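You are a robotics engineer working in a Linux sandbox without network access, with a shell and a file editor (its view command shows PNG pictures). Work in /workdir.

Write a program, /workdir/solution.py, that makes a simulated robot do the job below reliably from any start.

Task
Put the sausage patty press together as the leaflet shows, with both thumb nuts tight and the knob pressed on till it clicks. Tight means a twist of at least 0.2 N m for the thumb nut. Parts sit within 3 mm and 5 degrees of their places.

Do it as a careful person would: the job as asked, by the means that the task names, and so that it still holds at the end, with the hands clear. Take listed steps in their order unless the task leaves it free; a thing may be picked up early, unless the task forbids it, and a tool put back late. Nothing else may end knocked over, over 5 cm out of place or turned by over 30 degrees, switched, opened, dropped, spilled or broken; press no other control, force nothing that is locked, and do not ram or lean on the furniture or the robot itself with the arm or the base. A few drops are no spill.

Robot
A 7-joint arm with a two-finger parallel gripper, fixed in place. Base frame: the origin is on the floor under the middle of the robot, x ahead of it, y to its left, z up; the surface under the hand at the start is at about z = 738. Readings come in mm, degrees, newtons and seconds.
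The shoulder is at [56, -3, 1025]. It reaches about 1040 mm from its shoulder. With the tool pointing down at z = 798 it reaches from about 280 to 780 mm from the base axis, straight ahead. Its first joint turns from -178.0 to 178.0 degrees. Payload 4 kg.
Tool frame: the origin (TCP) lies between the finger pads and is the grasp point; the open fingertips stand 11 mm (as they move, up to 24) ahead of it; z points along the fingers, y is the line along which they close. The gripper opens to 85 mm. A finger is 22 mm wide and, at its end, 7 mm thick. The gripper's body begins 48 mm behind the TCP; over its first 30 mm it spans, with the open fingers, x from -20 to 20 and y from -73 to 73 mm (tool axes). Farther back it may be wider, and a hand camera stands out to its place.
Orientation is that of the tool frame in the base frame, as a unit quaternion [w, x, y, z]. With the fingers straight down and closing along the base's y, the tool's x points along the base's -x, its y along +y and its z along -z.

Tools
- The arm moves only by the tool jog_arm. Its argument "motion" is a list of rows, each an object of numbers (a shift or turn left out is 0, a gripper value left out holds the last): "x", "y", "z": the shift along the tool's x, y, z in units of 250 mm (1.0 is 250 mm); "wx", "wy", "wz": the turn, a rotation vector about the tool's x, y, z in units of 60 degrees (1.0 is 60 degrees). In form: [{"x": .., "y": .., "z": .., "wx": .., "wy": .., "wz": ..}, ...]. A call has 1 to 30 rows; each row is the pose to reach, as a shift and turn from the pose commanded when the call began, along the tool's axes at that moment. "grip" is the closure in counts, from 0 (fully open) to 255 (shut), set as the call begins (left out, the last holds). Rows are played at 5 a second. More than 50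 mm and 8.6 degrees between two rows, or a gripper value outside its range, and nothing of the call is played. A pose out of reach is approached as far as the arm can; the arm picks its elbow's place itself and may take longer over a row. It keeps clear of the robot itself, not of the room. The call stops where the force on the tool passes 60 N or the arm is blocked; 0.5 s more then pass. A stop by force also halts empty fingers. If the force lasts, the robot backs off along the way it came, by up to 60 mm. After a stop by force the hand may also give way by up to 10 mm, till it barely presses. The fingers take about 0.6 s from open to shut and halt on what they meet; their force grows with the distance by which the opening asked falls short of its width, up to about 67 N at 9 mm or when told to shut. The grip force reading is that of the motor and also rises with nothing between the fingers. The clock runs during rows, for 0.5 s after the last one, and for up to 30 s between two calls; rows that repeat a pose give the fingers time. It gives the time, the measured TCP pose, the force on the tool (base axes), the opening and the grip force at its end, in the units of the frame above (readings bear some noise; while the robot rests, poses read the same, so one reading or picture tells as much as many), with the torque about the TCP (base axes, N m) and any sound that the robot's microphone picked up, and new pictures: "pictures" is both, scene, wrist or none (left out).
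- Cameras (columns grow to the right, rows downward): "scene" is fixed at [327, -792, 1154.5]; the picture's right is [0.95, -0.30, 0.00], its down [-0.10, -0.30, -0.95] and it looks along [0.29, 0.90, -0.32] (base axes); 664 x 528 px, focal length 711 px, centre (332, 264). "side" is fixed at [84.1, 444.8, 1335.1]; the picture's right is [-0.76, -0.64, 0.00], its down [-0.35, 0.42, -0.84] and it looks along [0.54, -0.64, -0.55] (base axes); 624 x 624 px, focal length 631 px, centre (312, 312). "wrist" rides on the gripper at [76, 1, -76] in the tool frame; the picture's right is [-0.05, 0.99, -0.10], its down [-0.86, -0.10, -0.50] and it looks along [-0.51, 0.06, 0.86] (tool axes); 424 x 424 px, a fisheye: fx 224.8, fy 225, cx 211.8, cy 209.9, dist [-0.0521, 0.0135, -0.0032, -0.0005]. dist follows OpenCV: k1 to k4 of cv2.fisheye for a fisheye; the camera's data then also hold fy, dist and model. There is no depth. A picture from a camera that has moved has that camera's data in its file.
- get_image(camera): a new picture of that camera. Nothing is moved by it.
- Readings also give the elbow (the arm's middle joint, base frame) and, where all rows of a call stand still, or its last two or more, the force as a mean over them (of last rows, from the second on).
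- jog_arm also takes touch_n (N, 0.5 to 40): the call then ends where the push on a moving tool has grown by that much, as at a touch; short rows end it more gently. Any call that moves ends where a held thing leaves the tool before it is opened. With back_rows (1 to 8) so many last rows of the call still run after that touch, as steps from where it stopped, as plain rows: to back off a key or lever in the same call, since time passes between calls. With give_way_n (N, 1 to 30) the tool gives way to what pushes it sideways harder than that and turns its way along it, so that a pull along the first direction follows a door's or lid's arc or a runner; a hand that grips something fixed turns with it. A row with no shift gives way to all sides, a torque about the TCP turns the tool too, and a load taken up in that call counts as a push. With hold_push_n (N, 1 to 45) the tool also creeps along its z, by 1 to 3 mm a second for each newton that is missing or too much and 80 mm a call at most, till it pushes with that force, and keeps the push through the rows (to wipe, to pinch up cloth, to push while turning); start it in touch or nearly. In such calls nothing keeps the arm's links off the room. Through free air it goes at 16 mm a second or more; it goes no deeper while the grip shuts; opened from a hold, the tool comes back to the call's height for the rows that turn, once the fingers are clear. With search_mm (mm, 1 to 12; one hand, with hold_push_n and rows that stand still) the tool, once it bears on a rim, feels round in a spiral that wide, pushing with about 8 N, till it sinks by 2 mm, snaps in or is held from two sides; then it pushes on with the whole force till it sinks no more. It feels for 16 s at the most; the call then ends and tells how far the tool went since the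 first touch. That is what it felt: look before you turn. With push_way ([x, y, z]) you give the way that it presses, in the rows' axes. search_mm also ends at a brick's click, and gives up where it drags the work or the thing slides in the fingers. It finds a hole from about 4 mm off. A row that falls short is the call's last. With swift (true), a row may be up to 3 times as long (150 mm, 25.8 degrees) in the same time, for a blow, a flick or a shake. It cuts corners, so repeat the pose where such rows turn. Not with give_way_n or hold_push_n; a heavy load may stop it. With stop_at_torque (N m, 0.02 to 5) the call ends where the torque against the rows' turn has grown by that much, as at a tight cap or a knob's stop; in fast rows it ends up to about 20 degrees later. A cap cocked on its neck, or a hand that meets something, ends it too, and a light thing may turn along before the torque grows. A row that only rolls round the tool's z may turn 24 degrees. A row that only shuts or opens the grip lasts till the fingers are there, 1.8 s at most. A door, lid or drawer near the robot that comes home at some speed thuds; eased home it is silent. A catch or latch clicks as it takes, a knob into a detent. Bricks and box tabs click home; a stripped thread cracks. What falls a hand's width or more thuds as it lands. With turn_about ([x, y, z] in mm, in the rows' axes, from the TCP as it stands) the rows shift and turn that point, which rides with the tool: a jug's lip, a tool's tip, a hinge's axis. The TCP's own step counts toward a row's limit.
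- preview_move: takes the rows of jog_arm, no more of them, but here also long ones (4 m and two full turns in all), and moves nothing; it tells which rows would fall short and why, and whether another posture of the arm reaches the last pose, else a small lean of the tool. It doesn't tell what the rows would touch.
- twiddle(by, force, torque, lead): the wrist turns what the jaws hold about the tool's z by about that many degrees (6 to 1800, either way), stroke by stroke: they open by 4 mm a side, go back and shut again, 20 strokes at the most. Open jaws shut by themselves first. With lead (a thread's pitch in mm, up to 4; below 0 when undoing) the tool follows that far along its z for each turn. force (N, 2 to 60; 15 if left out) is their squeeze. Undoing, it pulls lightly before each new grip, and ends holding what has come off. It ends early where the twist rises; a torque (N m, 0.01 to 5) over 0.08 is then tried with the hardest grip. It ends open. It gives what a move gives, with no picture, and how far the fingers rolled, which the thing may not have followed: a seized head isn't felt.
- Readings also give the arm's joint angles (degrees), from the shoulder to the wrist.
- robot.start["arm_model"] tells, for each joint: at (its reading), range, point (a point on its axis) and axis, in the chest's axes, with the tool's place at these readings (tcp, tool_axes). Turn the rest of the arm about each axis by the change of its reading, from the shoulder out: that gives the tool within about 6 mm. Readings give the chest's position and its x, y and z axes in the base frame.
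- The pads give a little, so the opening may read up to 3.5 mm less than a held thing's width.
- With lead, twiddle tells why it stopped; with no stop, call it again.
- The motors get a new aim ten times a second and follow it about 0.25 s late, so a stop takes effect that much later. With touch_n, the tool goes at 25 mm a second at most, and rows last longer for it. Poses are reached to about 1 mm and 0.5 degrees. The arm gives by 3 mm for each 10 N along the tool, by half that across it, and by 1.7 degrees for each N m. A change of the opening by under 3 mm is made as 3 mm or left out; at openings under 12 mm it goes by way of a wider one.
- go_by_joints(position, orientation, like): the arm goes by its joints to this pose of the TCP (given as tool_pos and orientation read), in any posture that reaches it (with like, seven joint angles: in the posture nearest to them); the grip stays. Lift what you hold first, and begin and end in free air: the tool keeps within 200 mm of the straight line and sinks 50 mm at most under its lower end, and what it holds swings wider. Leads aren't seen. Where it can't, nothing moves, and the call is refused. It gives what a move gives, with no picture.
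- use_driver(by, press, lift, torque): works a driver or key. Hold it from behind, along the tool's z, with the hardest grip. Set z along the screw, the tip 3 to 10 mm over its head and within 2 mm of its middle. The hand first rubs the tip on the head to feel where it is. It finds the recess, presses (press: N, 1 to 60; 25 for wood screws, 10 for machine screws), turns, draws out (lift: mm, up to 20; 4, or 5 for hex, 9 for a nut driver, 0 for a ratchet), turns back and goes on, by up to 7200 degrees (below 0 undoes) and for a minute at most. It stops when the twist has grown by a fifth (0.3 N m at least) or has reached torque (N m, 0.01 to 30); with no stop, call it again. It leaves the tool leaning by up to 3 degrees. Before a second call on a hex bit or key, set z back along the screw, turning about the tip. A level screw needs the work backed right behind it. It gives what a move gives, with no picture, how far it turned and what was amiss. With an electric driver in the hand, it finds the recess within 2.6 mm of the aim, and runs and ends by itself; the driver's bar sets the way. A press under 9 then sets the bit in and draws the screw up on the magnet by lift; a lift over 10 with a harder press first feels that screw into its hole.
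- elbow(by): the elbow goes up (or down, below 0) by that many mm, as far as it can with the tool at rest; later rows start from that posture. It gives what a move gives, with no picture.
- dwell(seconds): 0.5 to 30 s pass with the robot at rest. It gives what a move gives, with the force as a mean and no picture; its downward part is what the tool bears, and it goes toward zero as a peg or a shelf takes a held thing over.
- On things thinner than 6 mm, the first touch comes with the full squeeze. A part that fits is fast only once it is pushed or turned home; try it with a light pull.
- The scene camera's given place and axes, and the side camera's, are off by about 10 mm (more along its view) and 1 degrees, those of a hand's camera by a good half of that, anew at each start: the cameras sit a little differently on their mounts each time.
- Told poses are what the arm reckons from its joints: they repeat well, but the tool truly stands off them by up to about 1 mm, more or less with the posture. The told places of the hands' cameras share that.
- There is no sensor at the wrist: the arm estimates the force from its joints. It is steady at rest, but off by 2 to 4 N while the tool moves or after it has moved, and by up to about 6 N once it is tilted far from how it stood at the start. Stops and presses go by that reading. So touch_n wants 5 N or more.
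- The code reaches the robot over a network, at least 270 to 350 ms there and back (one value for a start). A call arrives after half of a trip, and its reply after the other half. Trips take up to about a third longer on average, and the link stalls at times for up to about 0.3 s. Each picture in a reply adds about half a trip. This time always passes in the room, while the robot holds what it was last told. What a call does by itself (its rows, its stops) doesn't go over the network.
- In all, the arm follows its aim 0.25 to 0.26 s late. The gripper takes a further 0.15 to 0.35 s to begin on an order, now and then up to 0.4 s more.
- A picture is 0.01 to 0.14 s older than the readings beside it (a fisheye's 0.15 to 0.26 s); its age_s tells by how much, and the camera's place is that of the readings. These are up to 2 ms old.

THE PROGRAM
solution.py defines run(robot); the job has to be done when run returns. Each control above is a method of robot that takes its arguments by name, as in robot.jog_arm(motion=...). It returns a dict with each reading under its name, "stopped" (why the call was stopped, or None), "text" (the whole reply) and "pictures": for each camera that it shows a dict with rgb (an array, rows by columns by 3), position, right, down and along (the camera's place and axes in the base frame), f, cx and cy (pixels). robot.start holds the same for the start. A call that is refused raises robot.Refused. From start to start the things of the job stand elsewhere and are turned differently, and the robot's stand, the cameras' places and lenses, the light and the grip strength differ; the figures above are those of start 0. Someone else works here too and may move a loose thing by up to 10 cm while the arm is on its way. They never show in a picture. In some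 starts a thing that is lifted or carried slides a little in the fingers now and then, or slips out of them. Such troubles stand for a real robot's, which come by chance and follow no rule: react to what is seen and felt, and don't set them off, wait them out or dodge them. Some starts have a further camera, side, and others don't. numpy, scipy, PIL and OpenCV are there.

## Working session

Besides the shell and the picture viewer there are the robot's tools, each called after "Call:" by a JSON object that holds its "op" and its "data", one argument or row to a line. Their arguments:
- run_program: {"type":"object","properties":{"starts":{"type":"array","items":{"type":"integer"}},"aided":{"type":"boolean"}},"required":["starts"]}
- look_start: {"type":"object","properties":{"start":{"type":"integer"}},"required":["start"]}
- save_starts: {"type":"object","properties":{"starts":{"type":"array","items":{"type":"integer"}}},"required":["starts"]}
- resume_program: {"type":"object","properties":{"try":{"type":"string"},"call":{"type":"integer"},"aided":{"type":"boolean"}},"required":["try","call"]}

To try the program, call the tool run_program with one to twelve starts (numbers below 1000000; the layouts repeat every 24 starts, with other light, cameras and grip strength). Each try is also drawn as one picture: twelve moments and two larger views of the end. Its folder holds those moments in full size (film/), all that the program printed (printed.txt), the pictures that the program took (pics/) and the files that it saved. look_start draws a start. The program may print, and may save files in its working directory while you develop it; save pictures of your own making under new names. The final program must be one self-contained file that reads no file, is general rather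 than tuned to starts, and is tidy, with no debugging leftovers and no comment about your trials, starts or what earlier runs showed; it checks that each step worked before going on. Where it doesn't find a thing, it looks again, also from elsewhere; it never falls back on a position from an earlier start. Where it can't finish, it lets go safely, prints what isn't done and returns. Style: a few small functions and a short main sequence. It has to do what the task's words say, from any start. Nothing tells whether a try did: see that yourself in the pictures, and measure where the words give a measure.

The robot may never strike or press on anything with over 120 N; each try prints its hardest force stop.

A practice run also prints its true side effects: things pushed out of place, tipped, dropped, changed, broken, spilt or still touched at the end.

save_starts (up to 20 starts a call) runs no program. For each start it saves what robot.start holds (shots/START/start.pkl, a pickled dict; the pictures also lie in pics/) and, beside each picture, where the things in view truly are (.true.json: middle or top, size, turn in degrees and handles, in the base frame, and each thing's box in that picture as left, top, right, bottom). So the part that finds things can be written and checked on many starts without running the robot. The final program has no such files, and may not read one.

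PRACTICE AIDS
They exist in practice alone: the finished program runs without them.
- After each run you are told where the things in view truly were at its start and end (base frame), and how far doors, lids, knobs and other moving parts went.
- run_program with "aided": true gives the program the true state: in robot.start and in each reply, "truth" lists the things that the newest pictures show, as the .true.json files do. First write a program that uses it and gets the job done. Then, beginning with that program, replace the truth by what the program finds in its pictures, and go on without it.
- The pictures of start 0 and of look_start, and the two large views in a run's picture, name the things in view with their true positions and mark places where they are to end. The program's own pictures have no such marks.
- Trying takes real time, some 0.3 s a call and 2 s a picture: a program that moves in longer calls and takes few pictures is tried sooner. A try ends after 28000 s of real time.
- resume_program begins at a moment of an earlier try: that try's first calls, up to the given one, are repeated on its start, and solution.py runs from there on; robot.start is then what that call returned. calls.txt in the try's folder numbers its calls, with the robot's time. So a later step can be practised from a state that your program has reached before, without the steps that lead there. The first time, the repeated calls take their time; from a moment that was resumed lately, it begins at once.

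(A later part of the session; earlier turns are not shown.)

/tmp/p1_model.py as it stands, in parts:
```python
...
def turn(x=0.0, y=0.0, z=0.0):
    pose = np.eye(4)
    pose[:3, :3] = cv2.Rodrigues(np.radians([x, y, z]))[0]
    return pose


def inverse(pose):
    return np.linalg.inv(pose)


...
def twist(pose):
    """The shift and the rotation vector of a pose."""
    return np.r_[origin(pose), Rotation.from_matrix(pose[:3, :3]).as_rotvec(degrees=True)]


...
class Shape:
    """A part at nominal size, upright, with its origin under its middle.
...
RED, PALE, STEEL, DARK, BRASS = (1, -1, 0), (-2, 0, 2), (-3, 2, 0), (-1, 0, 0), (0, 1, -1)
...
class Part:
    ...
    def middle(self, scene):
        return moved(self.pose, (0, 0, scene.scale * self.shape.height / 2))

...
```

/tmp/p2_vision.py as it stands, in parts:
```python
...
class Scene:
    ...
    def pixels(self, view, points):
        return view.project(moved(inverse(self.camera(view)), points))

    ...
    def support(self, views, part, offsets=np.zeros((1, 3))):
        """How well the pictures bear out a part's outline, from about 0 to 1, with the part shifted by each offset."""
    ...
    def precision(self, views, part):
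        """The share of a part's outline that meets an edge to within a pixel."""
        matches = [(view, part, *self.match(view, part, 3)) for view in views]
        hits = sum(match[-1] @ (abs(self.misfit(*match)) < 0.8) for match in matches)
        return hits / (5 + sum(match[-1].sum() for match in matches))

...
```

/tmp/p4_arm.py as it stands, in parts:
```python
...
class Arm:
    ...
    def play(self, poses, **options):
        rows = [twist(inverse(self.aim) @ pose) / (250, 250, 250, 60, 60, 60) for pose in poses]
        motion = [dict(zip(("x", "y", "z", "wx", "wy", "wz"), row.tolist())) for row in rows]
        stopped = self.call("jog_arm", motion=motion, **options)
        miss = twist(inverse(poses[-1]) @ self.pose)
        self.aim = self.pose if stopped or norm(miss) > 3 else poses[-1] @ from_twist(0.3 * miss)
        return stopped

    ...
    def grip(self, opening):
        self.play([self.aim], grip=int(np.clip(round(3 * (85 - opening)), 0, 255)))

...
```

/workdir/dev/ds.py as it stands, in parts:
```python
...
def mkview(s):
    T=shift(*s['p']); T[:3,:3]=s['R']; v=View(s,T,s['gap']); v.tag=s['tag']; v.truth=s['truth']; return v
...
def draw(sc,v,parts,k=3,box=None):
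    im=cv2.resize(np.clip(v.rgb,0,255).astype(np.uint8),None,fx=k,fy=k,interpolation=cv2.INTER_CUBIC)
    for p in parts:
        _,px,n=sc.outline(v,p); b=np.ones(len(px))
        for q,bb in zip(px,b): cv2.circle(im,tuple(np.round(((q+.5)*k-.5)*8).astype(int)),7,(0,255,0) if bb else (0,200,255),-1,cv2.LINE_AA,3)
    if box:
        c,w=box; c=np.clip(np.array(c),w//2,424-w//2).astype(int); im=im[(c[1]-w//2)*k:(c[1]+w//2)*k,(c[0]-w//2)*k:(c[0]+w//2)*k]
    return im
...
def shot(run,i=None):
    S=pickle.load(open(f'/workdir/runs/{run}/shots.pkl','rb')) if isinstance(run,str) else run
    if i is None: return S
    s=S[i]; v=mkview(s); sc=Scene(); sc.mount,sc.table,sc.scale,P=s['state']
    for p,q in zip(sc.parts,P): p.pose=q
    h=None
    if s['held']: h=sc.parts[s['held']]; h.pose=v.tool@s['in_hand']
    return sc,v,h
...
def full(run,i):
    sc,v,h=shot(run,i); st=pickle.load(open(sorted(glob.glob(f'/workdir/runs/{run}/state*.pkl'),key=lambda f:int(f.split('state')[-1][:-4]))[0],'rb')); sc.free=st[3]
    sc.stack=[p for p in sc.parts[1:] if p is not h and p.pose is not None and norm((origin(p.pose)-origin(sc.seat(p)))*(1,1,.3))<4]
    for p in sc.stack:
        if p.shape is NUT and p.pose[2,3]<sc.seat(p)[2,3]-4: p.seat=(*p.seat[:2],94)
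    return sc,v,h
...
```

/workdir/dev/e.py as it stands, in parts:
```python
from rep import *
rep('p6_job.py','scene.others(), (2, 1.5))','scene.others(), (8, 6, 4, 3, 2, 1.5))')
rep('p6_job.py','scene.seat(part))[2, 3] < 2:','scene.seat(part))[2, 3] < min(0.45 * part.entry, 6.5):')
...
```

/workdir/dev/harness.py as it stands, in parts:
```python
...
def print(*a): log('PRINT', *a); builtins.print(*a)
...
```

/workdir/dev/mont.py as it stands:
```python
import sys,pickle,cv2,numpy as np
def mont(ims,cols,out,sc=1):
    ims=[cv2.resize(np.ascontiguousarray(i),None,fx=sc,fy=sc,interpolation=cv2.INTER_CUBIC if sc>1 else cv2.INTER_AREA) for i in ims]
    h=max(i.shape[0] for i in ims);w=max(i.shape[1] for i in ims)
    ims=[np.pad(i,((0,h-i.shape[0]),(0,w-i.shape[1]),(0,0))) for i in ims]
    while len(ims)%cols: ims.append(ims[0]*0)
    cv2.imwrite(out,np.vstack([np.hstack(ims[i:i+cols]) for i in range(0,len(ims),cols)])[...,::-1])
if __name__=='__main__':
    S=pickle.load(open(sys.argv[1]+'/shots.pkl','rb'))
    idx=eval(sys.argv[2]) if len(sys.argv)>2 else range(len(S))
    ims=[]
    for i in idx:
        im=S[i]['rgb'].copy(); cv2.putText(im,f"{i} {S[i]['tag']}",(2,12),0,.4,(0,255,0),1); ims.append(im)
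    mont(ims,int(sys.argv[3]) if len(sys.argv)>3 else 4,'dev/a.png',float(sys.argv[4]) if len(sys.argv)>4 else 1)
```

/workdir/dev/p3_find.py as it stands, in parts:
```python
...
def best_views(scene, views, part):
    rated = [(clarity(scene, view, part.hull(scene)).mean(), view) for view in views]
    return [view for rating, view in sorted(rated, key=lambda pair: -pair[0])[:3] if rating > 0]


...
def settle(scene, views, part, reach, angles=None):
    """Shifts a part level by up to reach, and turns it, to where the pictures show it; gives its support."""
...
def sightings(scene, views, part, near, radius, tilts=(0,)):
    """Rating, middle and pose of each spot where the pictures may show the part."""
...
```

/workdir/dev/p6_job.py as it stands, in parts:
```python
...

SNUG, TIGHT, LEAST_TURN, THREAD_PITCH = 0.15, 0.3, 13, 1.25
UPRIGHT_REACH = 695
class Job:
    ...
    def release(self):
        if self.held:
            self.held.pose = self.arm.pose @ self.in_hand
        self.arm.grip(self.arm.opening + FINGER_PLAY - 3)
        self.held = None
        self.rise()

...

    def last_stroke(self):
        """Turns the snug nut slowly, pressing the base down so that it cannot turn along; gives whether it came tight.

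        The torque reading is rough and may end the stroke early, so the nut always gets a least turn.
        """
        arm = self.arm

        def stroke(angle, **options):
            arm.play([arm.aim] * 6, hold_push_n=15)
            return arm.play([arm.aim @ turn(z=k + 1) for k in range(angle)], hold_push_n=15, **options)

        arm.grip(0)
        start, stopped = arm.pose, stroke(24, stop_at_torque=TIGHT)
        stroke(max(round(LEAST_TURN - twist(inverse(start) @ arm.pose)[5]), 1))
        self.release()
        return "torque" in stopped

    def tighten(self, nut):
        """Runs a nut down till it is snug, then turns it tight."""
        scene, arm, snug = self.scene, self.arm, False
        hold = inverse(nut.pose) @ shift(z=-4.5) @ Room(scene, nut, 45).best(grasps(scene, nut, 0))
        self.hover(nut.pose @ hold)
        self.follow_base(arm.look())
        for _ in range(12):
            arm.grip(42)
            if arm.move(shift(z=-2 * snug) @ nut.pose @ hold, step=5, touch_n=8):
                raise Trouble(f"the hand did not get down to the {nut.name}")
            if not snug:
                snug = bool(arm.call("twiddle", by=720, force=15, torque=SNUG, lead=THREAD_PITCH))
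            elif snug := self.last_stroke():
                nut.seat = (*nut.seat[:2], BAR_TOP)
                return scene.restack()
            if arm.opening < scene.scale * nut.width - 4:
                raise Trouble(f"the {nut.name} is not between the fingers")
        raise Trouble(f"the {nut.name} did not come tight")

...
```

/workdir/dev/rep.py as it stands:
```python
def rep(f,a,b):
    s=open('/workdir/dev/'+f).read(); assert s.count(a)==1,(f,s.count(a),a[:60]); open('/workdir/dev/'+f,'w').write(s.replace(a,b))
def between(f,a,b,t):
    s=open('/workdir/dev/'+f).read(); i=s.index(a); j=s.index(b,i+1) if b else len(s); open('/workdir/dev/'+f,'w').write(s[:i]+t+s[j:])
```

```bash
cd /workdir/dev && python3 - <<'E'
from rep import *
rep('p6_job.py','SNUG, TIGHT, LEAST_TURN, THREAD_PITCH = 0.15, 0.3, 13, 1.25','SNUG, TIGHT, LAST_TURN, THREAD_PITCH = 0.06, 0.3, 18, 1.25')
between('p6_job.py','    def last_stroke','    def tighten','''    def last_stroke(self):
        """Turns the snug nut briskly, pressing the base down so that it cannot turn along; gives whether it came tight.

        The torque reading is rough and may end the stroke early, so the stroke is always completed.
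        """
        arm = self.arm

        def stroke(angle, **options):
            arm.play([arm.aim] * 7, hold_push_n=20)
            return arm.play([arm.aim @ turn(z=angle)] * 3, hold_push_n=20, **options)

        arm.grip(0)
        start, stopped = arm.pose, stroke(LAST_TURN, stop_at_torque=TIGHT)
        stroke(max(LAST_TURN - twist(inverse(start) @ arm.pose)[5], 0))
        self.release()
        return "torque" in stopped

''')
E
grep -n -E "sight|PRINT|> " ../runs/027_start1022/log.txt | sed -n 14,50p | cut -c1-250
```

```text
18:  > pick grooved disc call 57
22:   > search grooved disc call 68
23:    sight grooved disc v19 2s 2.95(0.91) [707  48 751] t0; 2.75(0.78) [707  48 751] t180; 1.69(0.43) [840 132 771] t90; 1.66(0.41) [833 187 771] t90; TRUE []
24:    sight grooved disc v19 1s 1.60(0.43) [759 166 789] t90; TRUE []
26:    sight grooved disc v23 1s 2.98(0.94) [707  48 751] t0; 2.74(0.77) [707  48 751] t180; 1.52(0.42) [735   0 771] t90; TRUE []
34:  > insert call 99
41: > put_on patty ring call 111
42:  > pick patty ring call 111
47:  > insert call 123
49:  PRINT Trying again: the patty ring has slid in the fingers.
50:  > let_go call 126
52:   > set_down call 128
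54:  > search patty ring call 133
55:   sight patty ring v35 2s 2.73(0.83) [578  57 763] t0; TRUE []
56:   sight patty ring v35 2s 1.44(0.64) [660 194 773] t14; TRUE []
58:   sight patty ring v39 1s 2.70(0.82) [578  57 763] t0; TRUE []
60:  > pick patty ring call 152
65:  > insert call 164
72: > put_on plunger call 176
73:  > pick plunger call 176
78:  > insert call 188
80:  PRINT Trying again: the held thing left the tool.
81:  > let_go call 189
83:  > search plunger call 193
84:   sight plunger v50 4s 1.68(0.48) [559 257 762] t102; TRUE []
85:   sight plunger v50 2s 1.52(0.40) [695 151 780] t102; TRUE []
87:   sight plunger v54 2s 1.60(0.46) [558 257 762] t102; TRUE []
88:   sight plunger v54 3s TRUE []
90:   sight plunger v58 1s TRUE []
91:   sight plunger v58 3s TRUE []
93:   sight plunger v63 10s 1.51(0.43) [835 159 762] t102; TRUE []
94:   sight plunger v63 3s TRUE []
96:   sight plunger v67 1s TRUE []
97:   sight plunger v71 0s TRUE []
98:   sight plunger v71 3s TRUE []
100:  PRINT Trying again: the plunger is nowhere to be seen.
101:  > let_go call 263
```

View /workdir/runs/027_start1022/film.png

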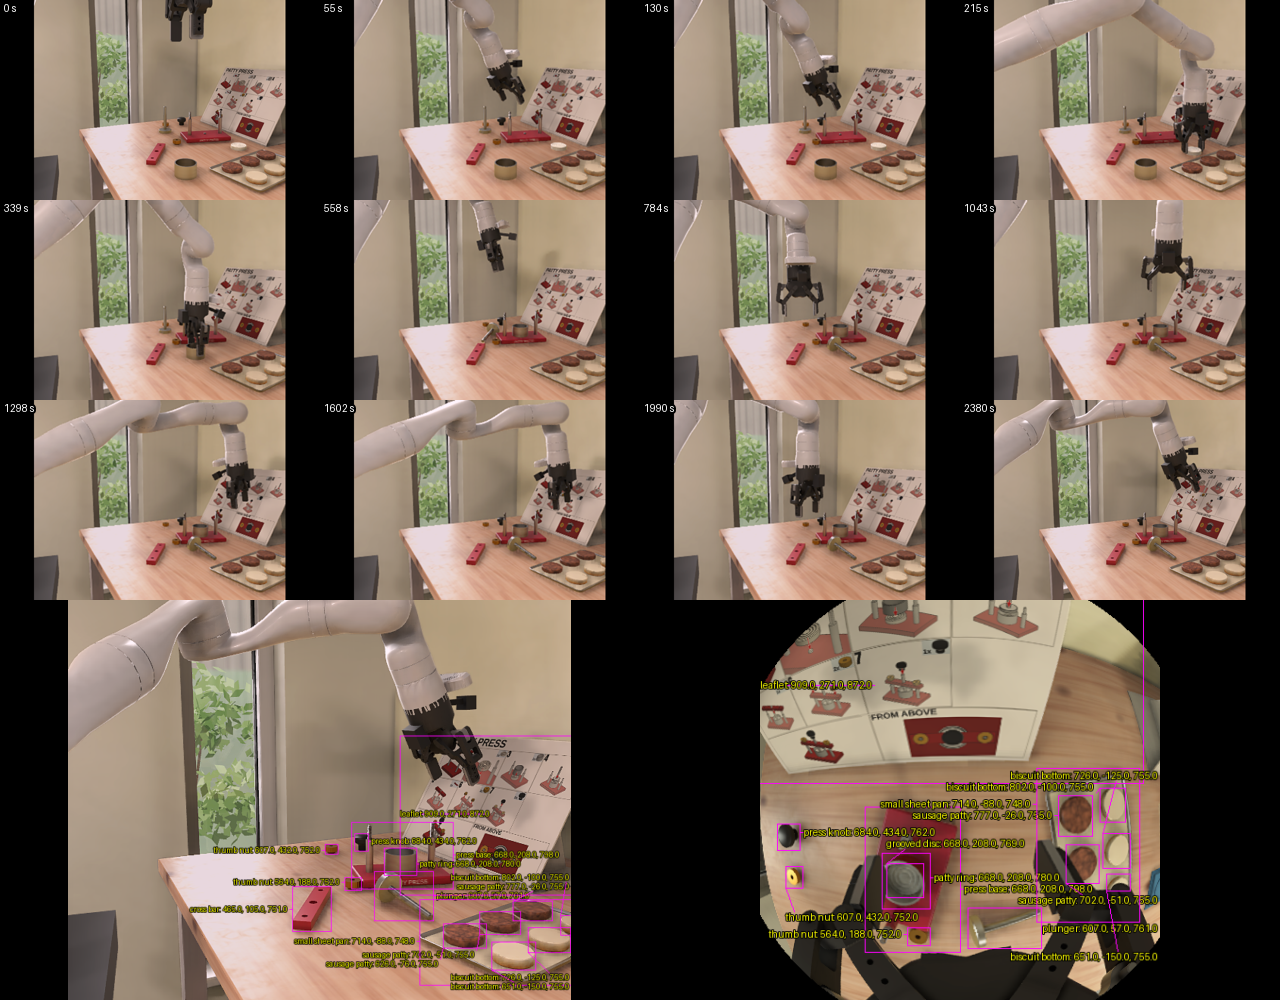

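```bash
cd /workdir/dev && python3 - <<'E'
from ds import *
S=shot('027_start1022')
ims=[]
for i in range(49,65):
    im=S[i]['rgb'].copy(); cv2.putText(im,str(i),(4,24),0,.9,(0,255,0),2); ims.append(im)
mont(ims,4,'a.png',1)
E
```

```text
(no output)
```

View /workdir/dev/a.png

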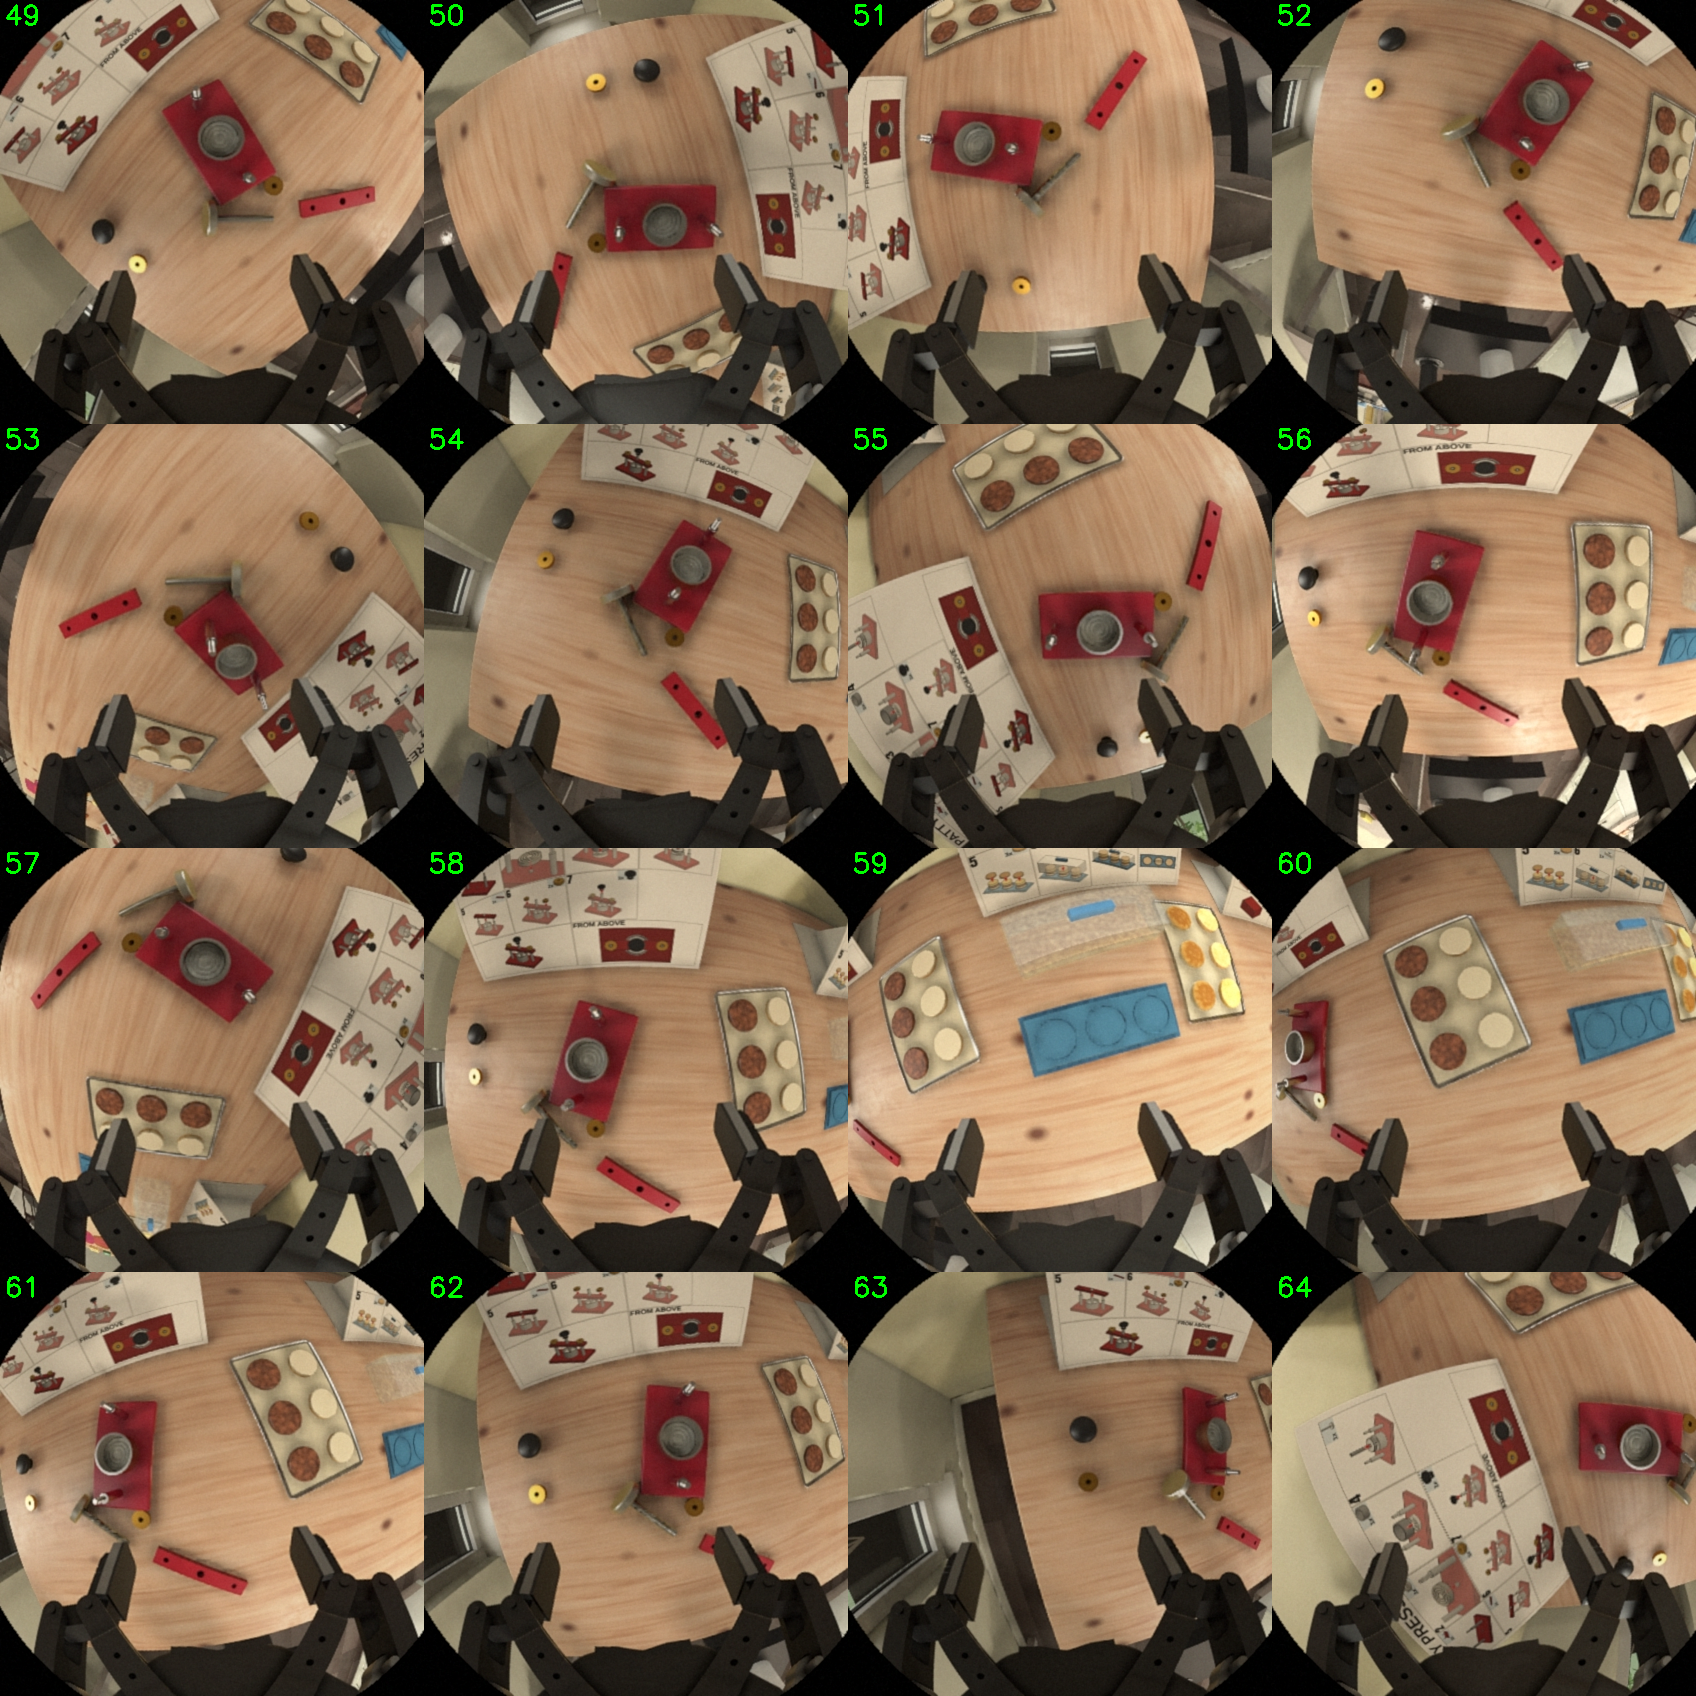

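```bash
cd /workdir/dev && sed -n 100,150p ../runs/027_start1022/log.txt | cut -c1-200 | grep -v "s TRUE"; python3 - <<'E'
from ds import *
R='027_start1022'
sc,v,h=full(R,54); S=shot(R); V=[mkview(S[i]) for i in range(51,55)]; p=sc.parts[3]
f=sightings(sc,V,p,(559,257,sc.table),40,p.shape.tilts); print([x[:2] for x in f])
p.pose=f[0][2]; print([sc.support([v],p)[0].round(2) for v in V],sc.precision(V,p))
ims=[draw(sc,v,[p],4,(sc.pixels(v,p.middle(sc)),110)) for v in V]+[draw(sc,v,[],4,(sc.pixels(v,p.middle(sc)),110)) for v in V]
mont(ims,4,'a.png',1)
E
```

```text
  PRINT Trying again: the plunger is nowhere to be seen.
  > let_go call 263
  > search plunger call 265
   sight plunger v73 4s 1.65(0.46) [558 257 762] t102; TRUE []
   sight plunger v73 2s 1.54(0.41) [695 151 780] t102; TRUE []
   settle plunger v73 -0.01->0.08 d(tool) [-2.4 -0.5 -0.6] rot 0.0  
   sight plunger v77 2s 1.64(0.47) [557 257 762] t102; TRUE []
   settle plunger v77 -0.14->-0.09 d(tool) [ 3.5 -0.7 -0. ] rot 0.0  
   settle plunger v81 -0.08->0.03 d(tool) [-2.8 -1.5 -0. ] rot 0.0  
   sight plunger v86 10s 1.63(0.51) [558 257 762] t102; 1.47(0.44) [835 159 762] t102; TRUE []
   settle plunger v86 -0.02->0.02 d(tool) [-0.9 -2.4 -0.2] rot 0.0  
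   sight plunger v90 2s 1.82(0.54) [558 256 762] t102; TRUE []
   settle plunger v90 -0.16->-0.06 d(tool) [ 2.7 -1.  -0. ] rot 0.0  
   settle plunger v90 0.56->0.56 d(tool) [-0.2  0.1 -0.1] rot 0.0  
  > pick plunger call 323
   settle plunger v91 0.46->0.52 d(tool) [ 0.7 -0.3  0.1] rot 0.0  
   #330 jog_arm t 708 {'grip': 255} [539.3, 237.4, 773.5] F [-1.7, 0.0, 1.1] T [-0.02, -0.28, -0.05] gap 11.9 j [-1.3 31.9 25.9] None   
   settle plunger v92 0.36->0.45 d(tool) [-0.1  0.7 -0. ] rot 0.0  
   settle plunger v93 0.68->0.74 d(tool) [0.3 0.4 0. ] rot 0.0  | was 
  > insert call 335
  > let_go call 335
   #337 jog_arm t 716 {'grip': 255} [539.3, 237.3, 899.7] F [-1.1, 0.3, -1.0] T [-0.1, -0.05, -0.07] gap 11.6 j [-1.1 50.  24.1] None   
   > set_down call 337
    #340 jog_arm t 728 {'touch_n': 7} [614.8, 30.1, 773.5] F [-3.5, -0.1, -0.2] T [-0.17, -0.48, -0.11] gap 11.6 j [-16.1  51.  101.8] stopped in row 10: the force on the tool changed by as much    
  > search plunger call 342
   sight plunger v95 3s 1.73(0.45) [609  58 762] t102; 1.71(0.44) [470  66 762] t102; 1.59(0.42) [503 123 762] t102; TRUE []
   sight plunger v95 2s 1.36(0.41) [689 139 780] t102; TRUE []
   settle plunger v95 -0.24->-0.24 d(tool) [2.5 0.1 0.7] rot 0.0  
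   sight plunger v99 1s 1.55(0.49) [609  58 762] t102; TRUE []
   sight plunger v107 11s 1.84(0.44) [829 141 762] t102; 1.83(0.45) [833 114 762] t102; 1.74(0.40) [825 172 762] t102; 1.72(0.46) [609  57 762] t102; TRUE []
   sight plunger v107 3s 1.41(0.41) [690 140 780] t102; TRUE []
   settle plunger v107 -0.24->-0.17 d(tool) [ 2.9 -3.2  1.2] rot 0.0  
   sight plunger v115 1s 1.59(0.48) [609  58 762] t102; TRUE []
  PRINT Trying again: the plunger is nowhere to be seen.
  > let_go call 409
  > search plunger call 411
   sight plunger v117 3s 1.77(0.44) [501 124 762] t102; 1.58(0.46) [470  64 762] t102; 1.47(0.42) [604  55 762] t102; TRUE []
   settle plunger v117 -0.24->-0.16 d(tool) [-0.1  3.7 -0. ] rot 0.0  
   sight plunger v128 11s 1.75(0.46) [833 114 762] t102; 1.75(0.42) [829 142 762] t102; 1.68(0.41) [469  66 762] t102; 1.63(0.41) [502 123 762] t102; TRUE []
   settle plunger v128 -0.20->-0.14 d(tool) [-0.7 -3.6 -0.3] rot 0.0  
[(np.float64(1.5141639499100565), array([559.2 , 255.27, 761.83]))]
[np.float64(0.49), np.float64(0.36), np.float64(0.44), np.float64(0.34)] 0.4388704
```

View /workdir/dev/a.png

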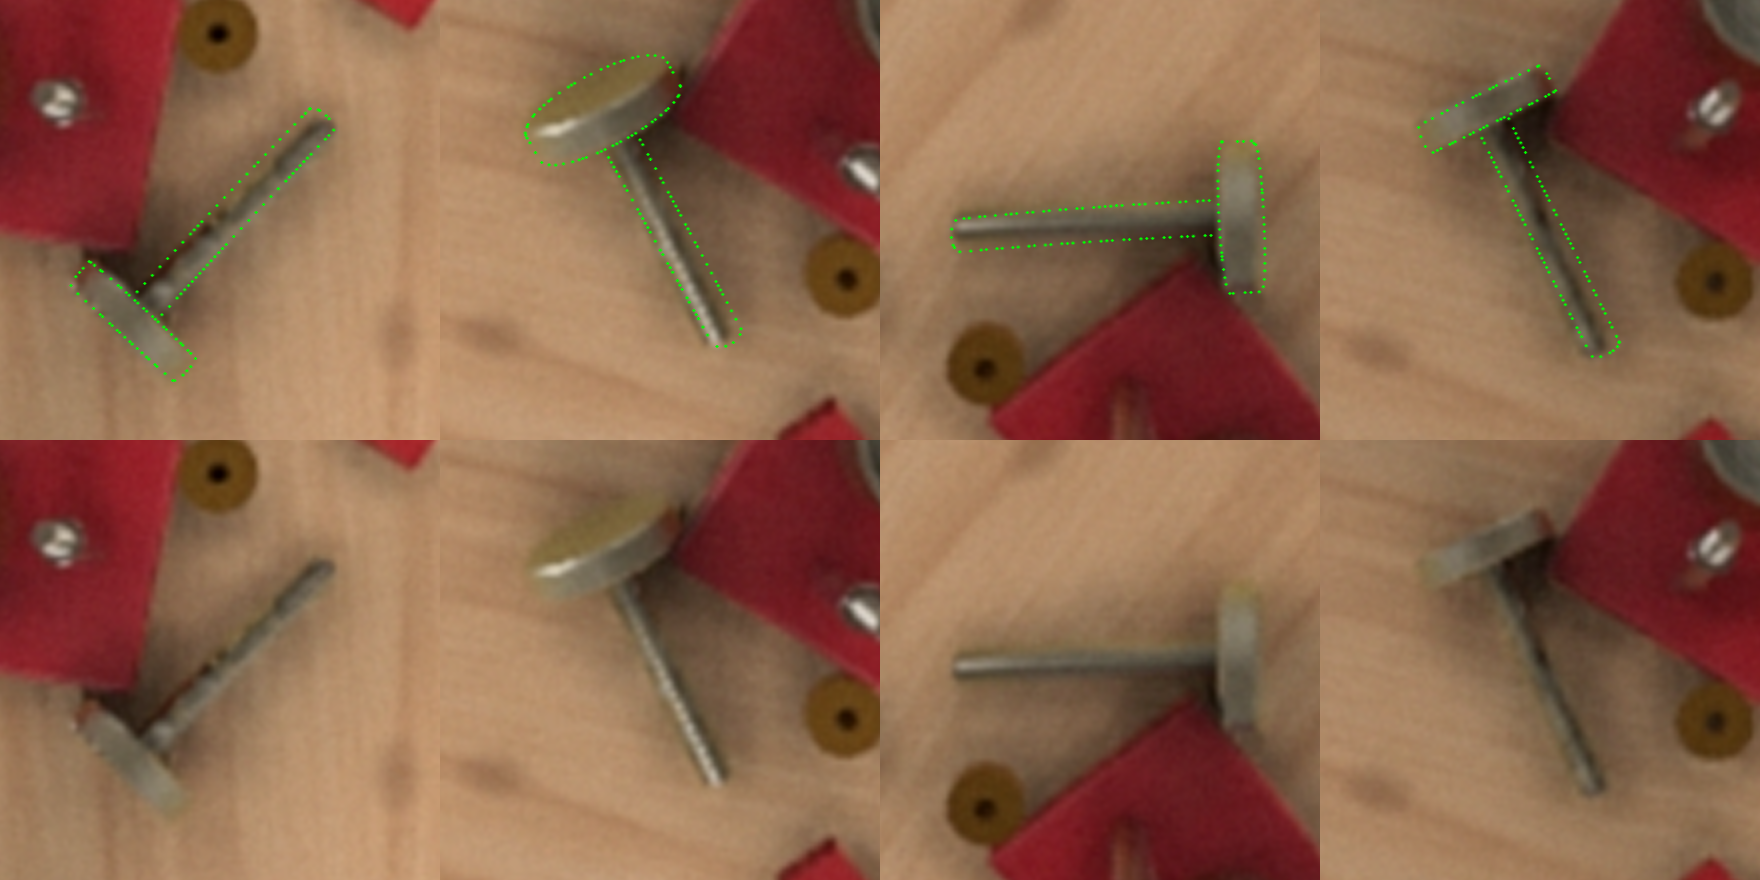

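```bash
cd /workdir/dev; grep -l "sight plunger.*t102" ../runs/*/log.txt; grep -H "sight plunger.*t102" ../runs/0{17,18,19,25,26}*/log.txt | cut -c1-200 | head -20; cat t28.py t24.py
```

```text
../runs/014_start3/log.txt
../runs/019_start13/log.txt
../runs/019_start16/log.txt
../runs/026_start1014/log.txt
../runs/027_start1022/log.txt
../runs/019_start13/log.txt:   sight plunger v80 2s 1.25(0.53) [549 412 751] t102; TRUE [([548.0, 411.0, 748.0], 102)]
../runs/019_start13/log.txt:   sight plunger v84 1s 1.48(0.56) [548 412 751] t102; TRUE [([548.0, 411.0, 748.0], 102)]
../runs/019_start16/log.txt:   sight plunger v24 3s 1.42(0.53) [ 735 -153  797] t0; 1.17(0.41) [ 862 -289  762] t102; TRUE [([735.0, -154.0, 795.0], 0)]
../runs/026_start1014/log.txt:   sight plunger v24 2s 1.61(0.42) [710 308 784] t102; TRUE []
# ratings in past search episodes (first 2 views, last 3 views)
from ds import *
import os, itertools
from multiprocessing import Pool
INV={v:k for k,v in NAMES.items()}
def one(run):
    S=shot(run); out=[]
    for tag,g in itertools.groupby(range(len(S)),key=lambda i:S[i]['tag']):
        g=list(g)
        if tag!='search' or S[g[0]-1]['tag']=='draw_nearer': continue
        sc=full(run,g[0])[0]
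        if len(sc.stack)==7: continue
        p=sc.parts[len(sc.stack)+1]; name=[k for k,v in NAMES.items() if globals()[v] is p.shape][0]
        T=[t for i in g for t in S[i]['truth'] if t['name']==name and all(norm(o.middle(sc)-t['centre'])>6 for o in sc.others(p))]
        if not T: continue
        c=np.array(T[-1]['centre']); o=f"{run[4:]} v{g[0]} {p.name.split()[-1]} t{T[-1]['tilt']}"
        for idx,spot,rad in((g[:2],p.middle(sc),150),(g[-3:],c,40)):
            F=sightings(sc,[mkview(S[i]) for i in idx],p,(*spot[:2],sc.table),rad,p.shape.tilts)
            t=max([(r,np.degrees(np.arccos(np.clip(P[2,2],-1,1)))) for r,m,P in F if norm(m-c)<25]+[(0,0)])
            o+=' | %.2f t%.0f F %.2f'%(*t,max([r for r,m,_ in F if norm(m-c)>=25]+[0]))
        out.append(o)
    return out
cv2.setNumThreads(1)
with Pool(2) as P:
    for l in P.imap(one,[r for r in sorted(os.listdir('../runs')) if r[:3] in sys.argv[1:]]):
        if l: print(*l,sep='\n')
# ratings of true vs false sightings in the surveys of past runs
from ds import *
import os
from multiprocessing import Pool
def one(run):
    S=shot(run); j=[s['tag'] for s in S].count('survey'); sc=shot(S,j)[0]; V=[mkview(s) for s in S[:j]]
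    T={tuple(t['centre']):NAMES[t['name']] for v in V for t in v.truth if t['name'] in NAMES}
    for p in sc.parts[1:]: p.pose=None
    o=[]
    for p in sc.parts[1:6]+sc.parts[7:]:
        C=[np.array(c) for c,n in T.items() if globals()[n] is p.shape]
        F=sightings(sc,V,p,origin(sc.base.pose),500)
        o.append('%.2f/%.2f'%(min(max([r for r,m,_ in F if norm(m-c)<8]+[0]) for c in C),max([r for r,m,_ in F if min(norm((m-c)[:2]) for c in T)>=22]+[0])))
    return run+' '+' '.join(o)
cv2.setNumThreads(1)
with Pool(2) as P:
    for l in P.imap(one,[r for r in sorted(os.listdir('../runs')) if r[:3] in sys.argv[1:]]): print(l)
```

```bash
cd /workdir/dev && cat > t33.py <<'E'
from ds import *
def mk(r,R): return Shape([(0,0,0,[(R-1.5,0),(R-.2,1.2),(R,11)]),(0,0,0,[(r,12),(r,107),(r-1,108)])],[(0,r-.2,107.3,1)],PALE,(0,102))
var=[mk(6,26),mk(5.3,26),mk(4.7,26),mk(4.7,25),mk(4,26)]
for R,idx,c in (('027_start1022',range(49,51),(559,257)),('027_start1022',range(51,55),(559,257)),('027_start1022',range(94,96),(609,58)),('027_start1022',range(96,100),(609,58)),('019_start13',range(79,81),(548,412)),('019_start13',range(81,85),(548,412))):
    sc,v,h=full(R,idx[-1]); S=shot(R); V=[mkview(S[i]) for i in idx]; p=sc.parts[3]; o=[]
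    for p.shape in var:
        f=sightings(sc,V,p,(*c,sc.table),40,(102,))
        if not f: o.append('-'); continue
        l=p.pose; p.pose=f[0][2]; b=best_views(sc,V,p); o.append('%.2f s%.2f p%.2f'%(f[0][0],sc.support(b,p)[0],sc.precision(b,p))); p.pose=l
    print(R,idx,*o,sep=' | ')
for R in ['026_start%d'%n for n in range(1008,1020)]+['027_start1022']:
    S=shot(R); j=[s['tag'] for s in S].count('survey'); sc=shot(S,j)[0]; V=[mkview(s) for s in S[:j]]; p=sc.parts[3]; o=[]
    for p.shape in var:
        b=best_views(sc,V,p); s=settle(sc,b,p,3); o.append('s%.2f p%.2f'%(s,sc.precision(b,p)))
    print(R,*o,sep=' | ')
E
python3 t33.py
```

```text
027_start1022 | range(49, 51) | 1.66 s0.48 p0.59 | 1.87 s0.52 p0.73 | 1.92 s0.52 p0.77 | 1.86 s0.49 p0.74 | 1.63 s0.48 p0.52
027_start1022 | range(51, 55) | 1.51 s0.45 p0.48 | 1.59 s0.49 p0.49 | 1.70 s0.52 p0.55 | 1.69 s0.53 p0.53 | 1.76 s0.55 p0.59
027_start1022 | range(94, 96) | 1.80 s0.49 p0.62 | 1.79 s0.48 p0.58 | 1.88 s0.53 p0.60 | 1.57 s0.46 p0.35 | 1.86 s0.52 p0.59
027_start1022 | range(96, 100) | 1.55 s0.50 p0.48 | 1.61 s0.52 p0.50 | 1.65 s0.54 p0.52 | 1.59 s0.50 p0.51 | 1.58 s0.51 p0.47
019_start13 | range(79, 81) | 1.70 s0.54 p0.44 | 1.77 s0.56 p0.46 | 1.94 s0.58 p0.61 | 1.94 s0.60 p0.57 | 1.98 s0.58 p0.65
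019_start13 | range(81, 85) | 2.02 s0.62 p0.49 | 2.01 s0.65 p0.44 | 2.11 s0.67 p0.50 | 2.13 s0.68 p0.52 | 2.21 s0.69 p0.60
026_start1008 | s0.76 p0.66 | s0.74 p0.67 | s0.71 p0.60 | s0.71 p0.70 | s0.66 p0.48
026_start1009 | s0.60 p0.69 | s0.56 p0.66 | s0.56 p0.60 | s0.60 p0.67 | s0.52 p0.52
026_start1010 | s0.67 p0.76 | s0.64 p0.74 | s0.65 p0.69 | s0.66 p0.63 | s0.59 p0.59
026_start1011 | s0.70 p0.70 | s0.67 p0.65 | s0.65 p0.59 | s0.65 p0.61 | s0.62 p0.44
026_start1012 | s0.65 p0.69 | s0.62 p0.61 | s0.59 p0.58 | s0.62 p0.63 | s0.55 p0.56
026_start1013 | s0.74 p0.80 | s0.73 p0.74 | s0.70 p0.58 | s0.69 p0.48 | s0.64 p0.51
026_start1014 | s0.75 p0.69 | s0.71 p0.66 | s0.69 p0.55 | s0.71 p0.55 | s0.59 p0.45
026_start1015 | s0.60 p0.70 | s0.57 p0.63 | s0.53 p0.62 | s0.53 p0.71 | s0.55 p0.64
026_start1016 | s0.65 p0.63 | s0.64 p0.64 | s0.62 p0.64 | s0.66 p0.71 | s0.59 p0.53
026_start1017 | s0.65 p0.67 | s0.60 p0.65 | s0.59 p0.58 | s0.62 p0.55 | s0.53 p0.54
026_start1018 | s0.68 p0.77 | s0.68 p0.76 | s0.66 p0.75 | s0.67 p0.68 | s0.66 p0.61
026_start1019 | s0.57 p0.69 | s0.55 p0.68 | s0.50 p0.61 | s0.50 p0.62 | s0.49 p0.56
027_start1022 | s0.66 p0.67 | s0.65 p0.65 | s0.62 p0.60 | s0.62 p0.62 | s0.59 p0.56
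```

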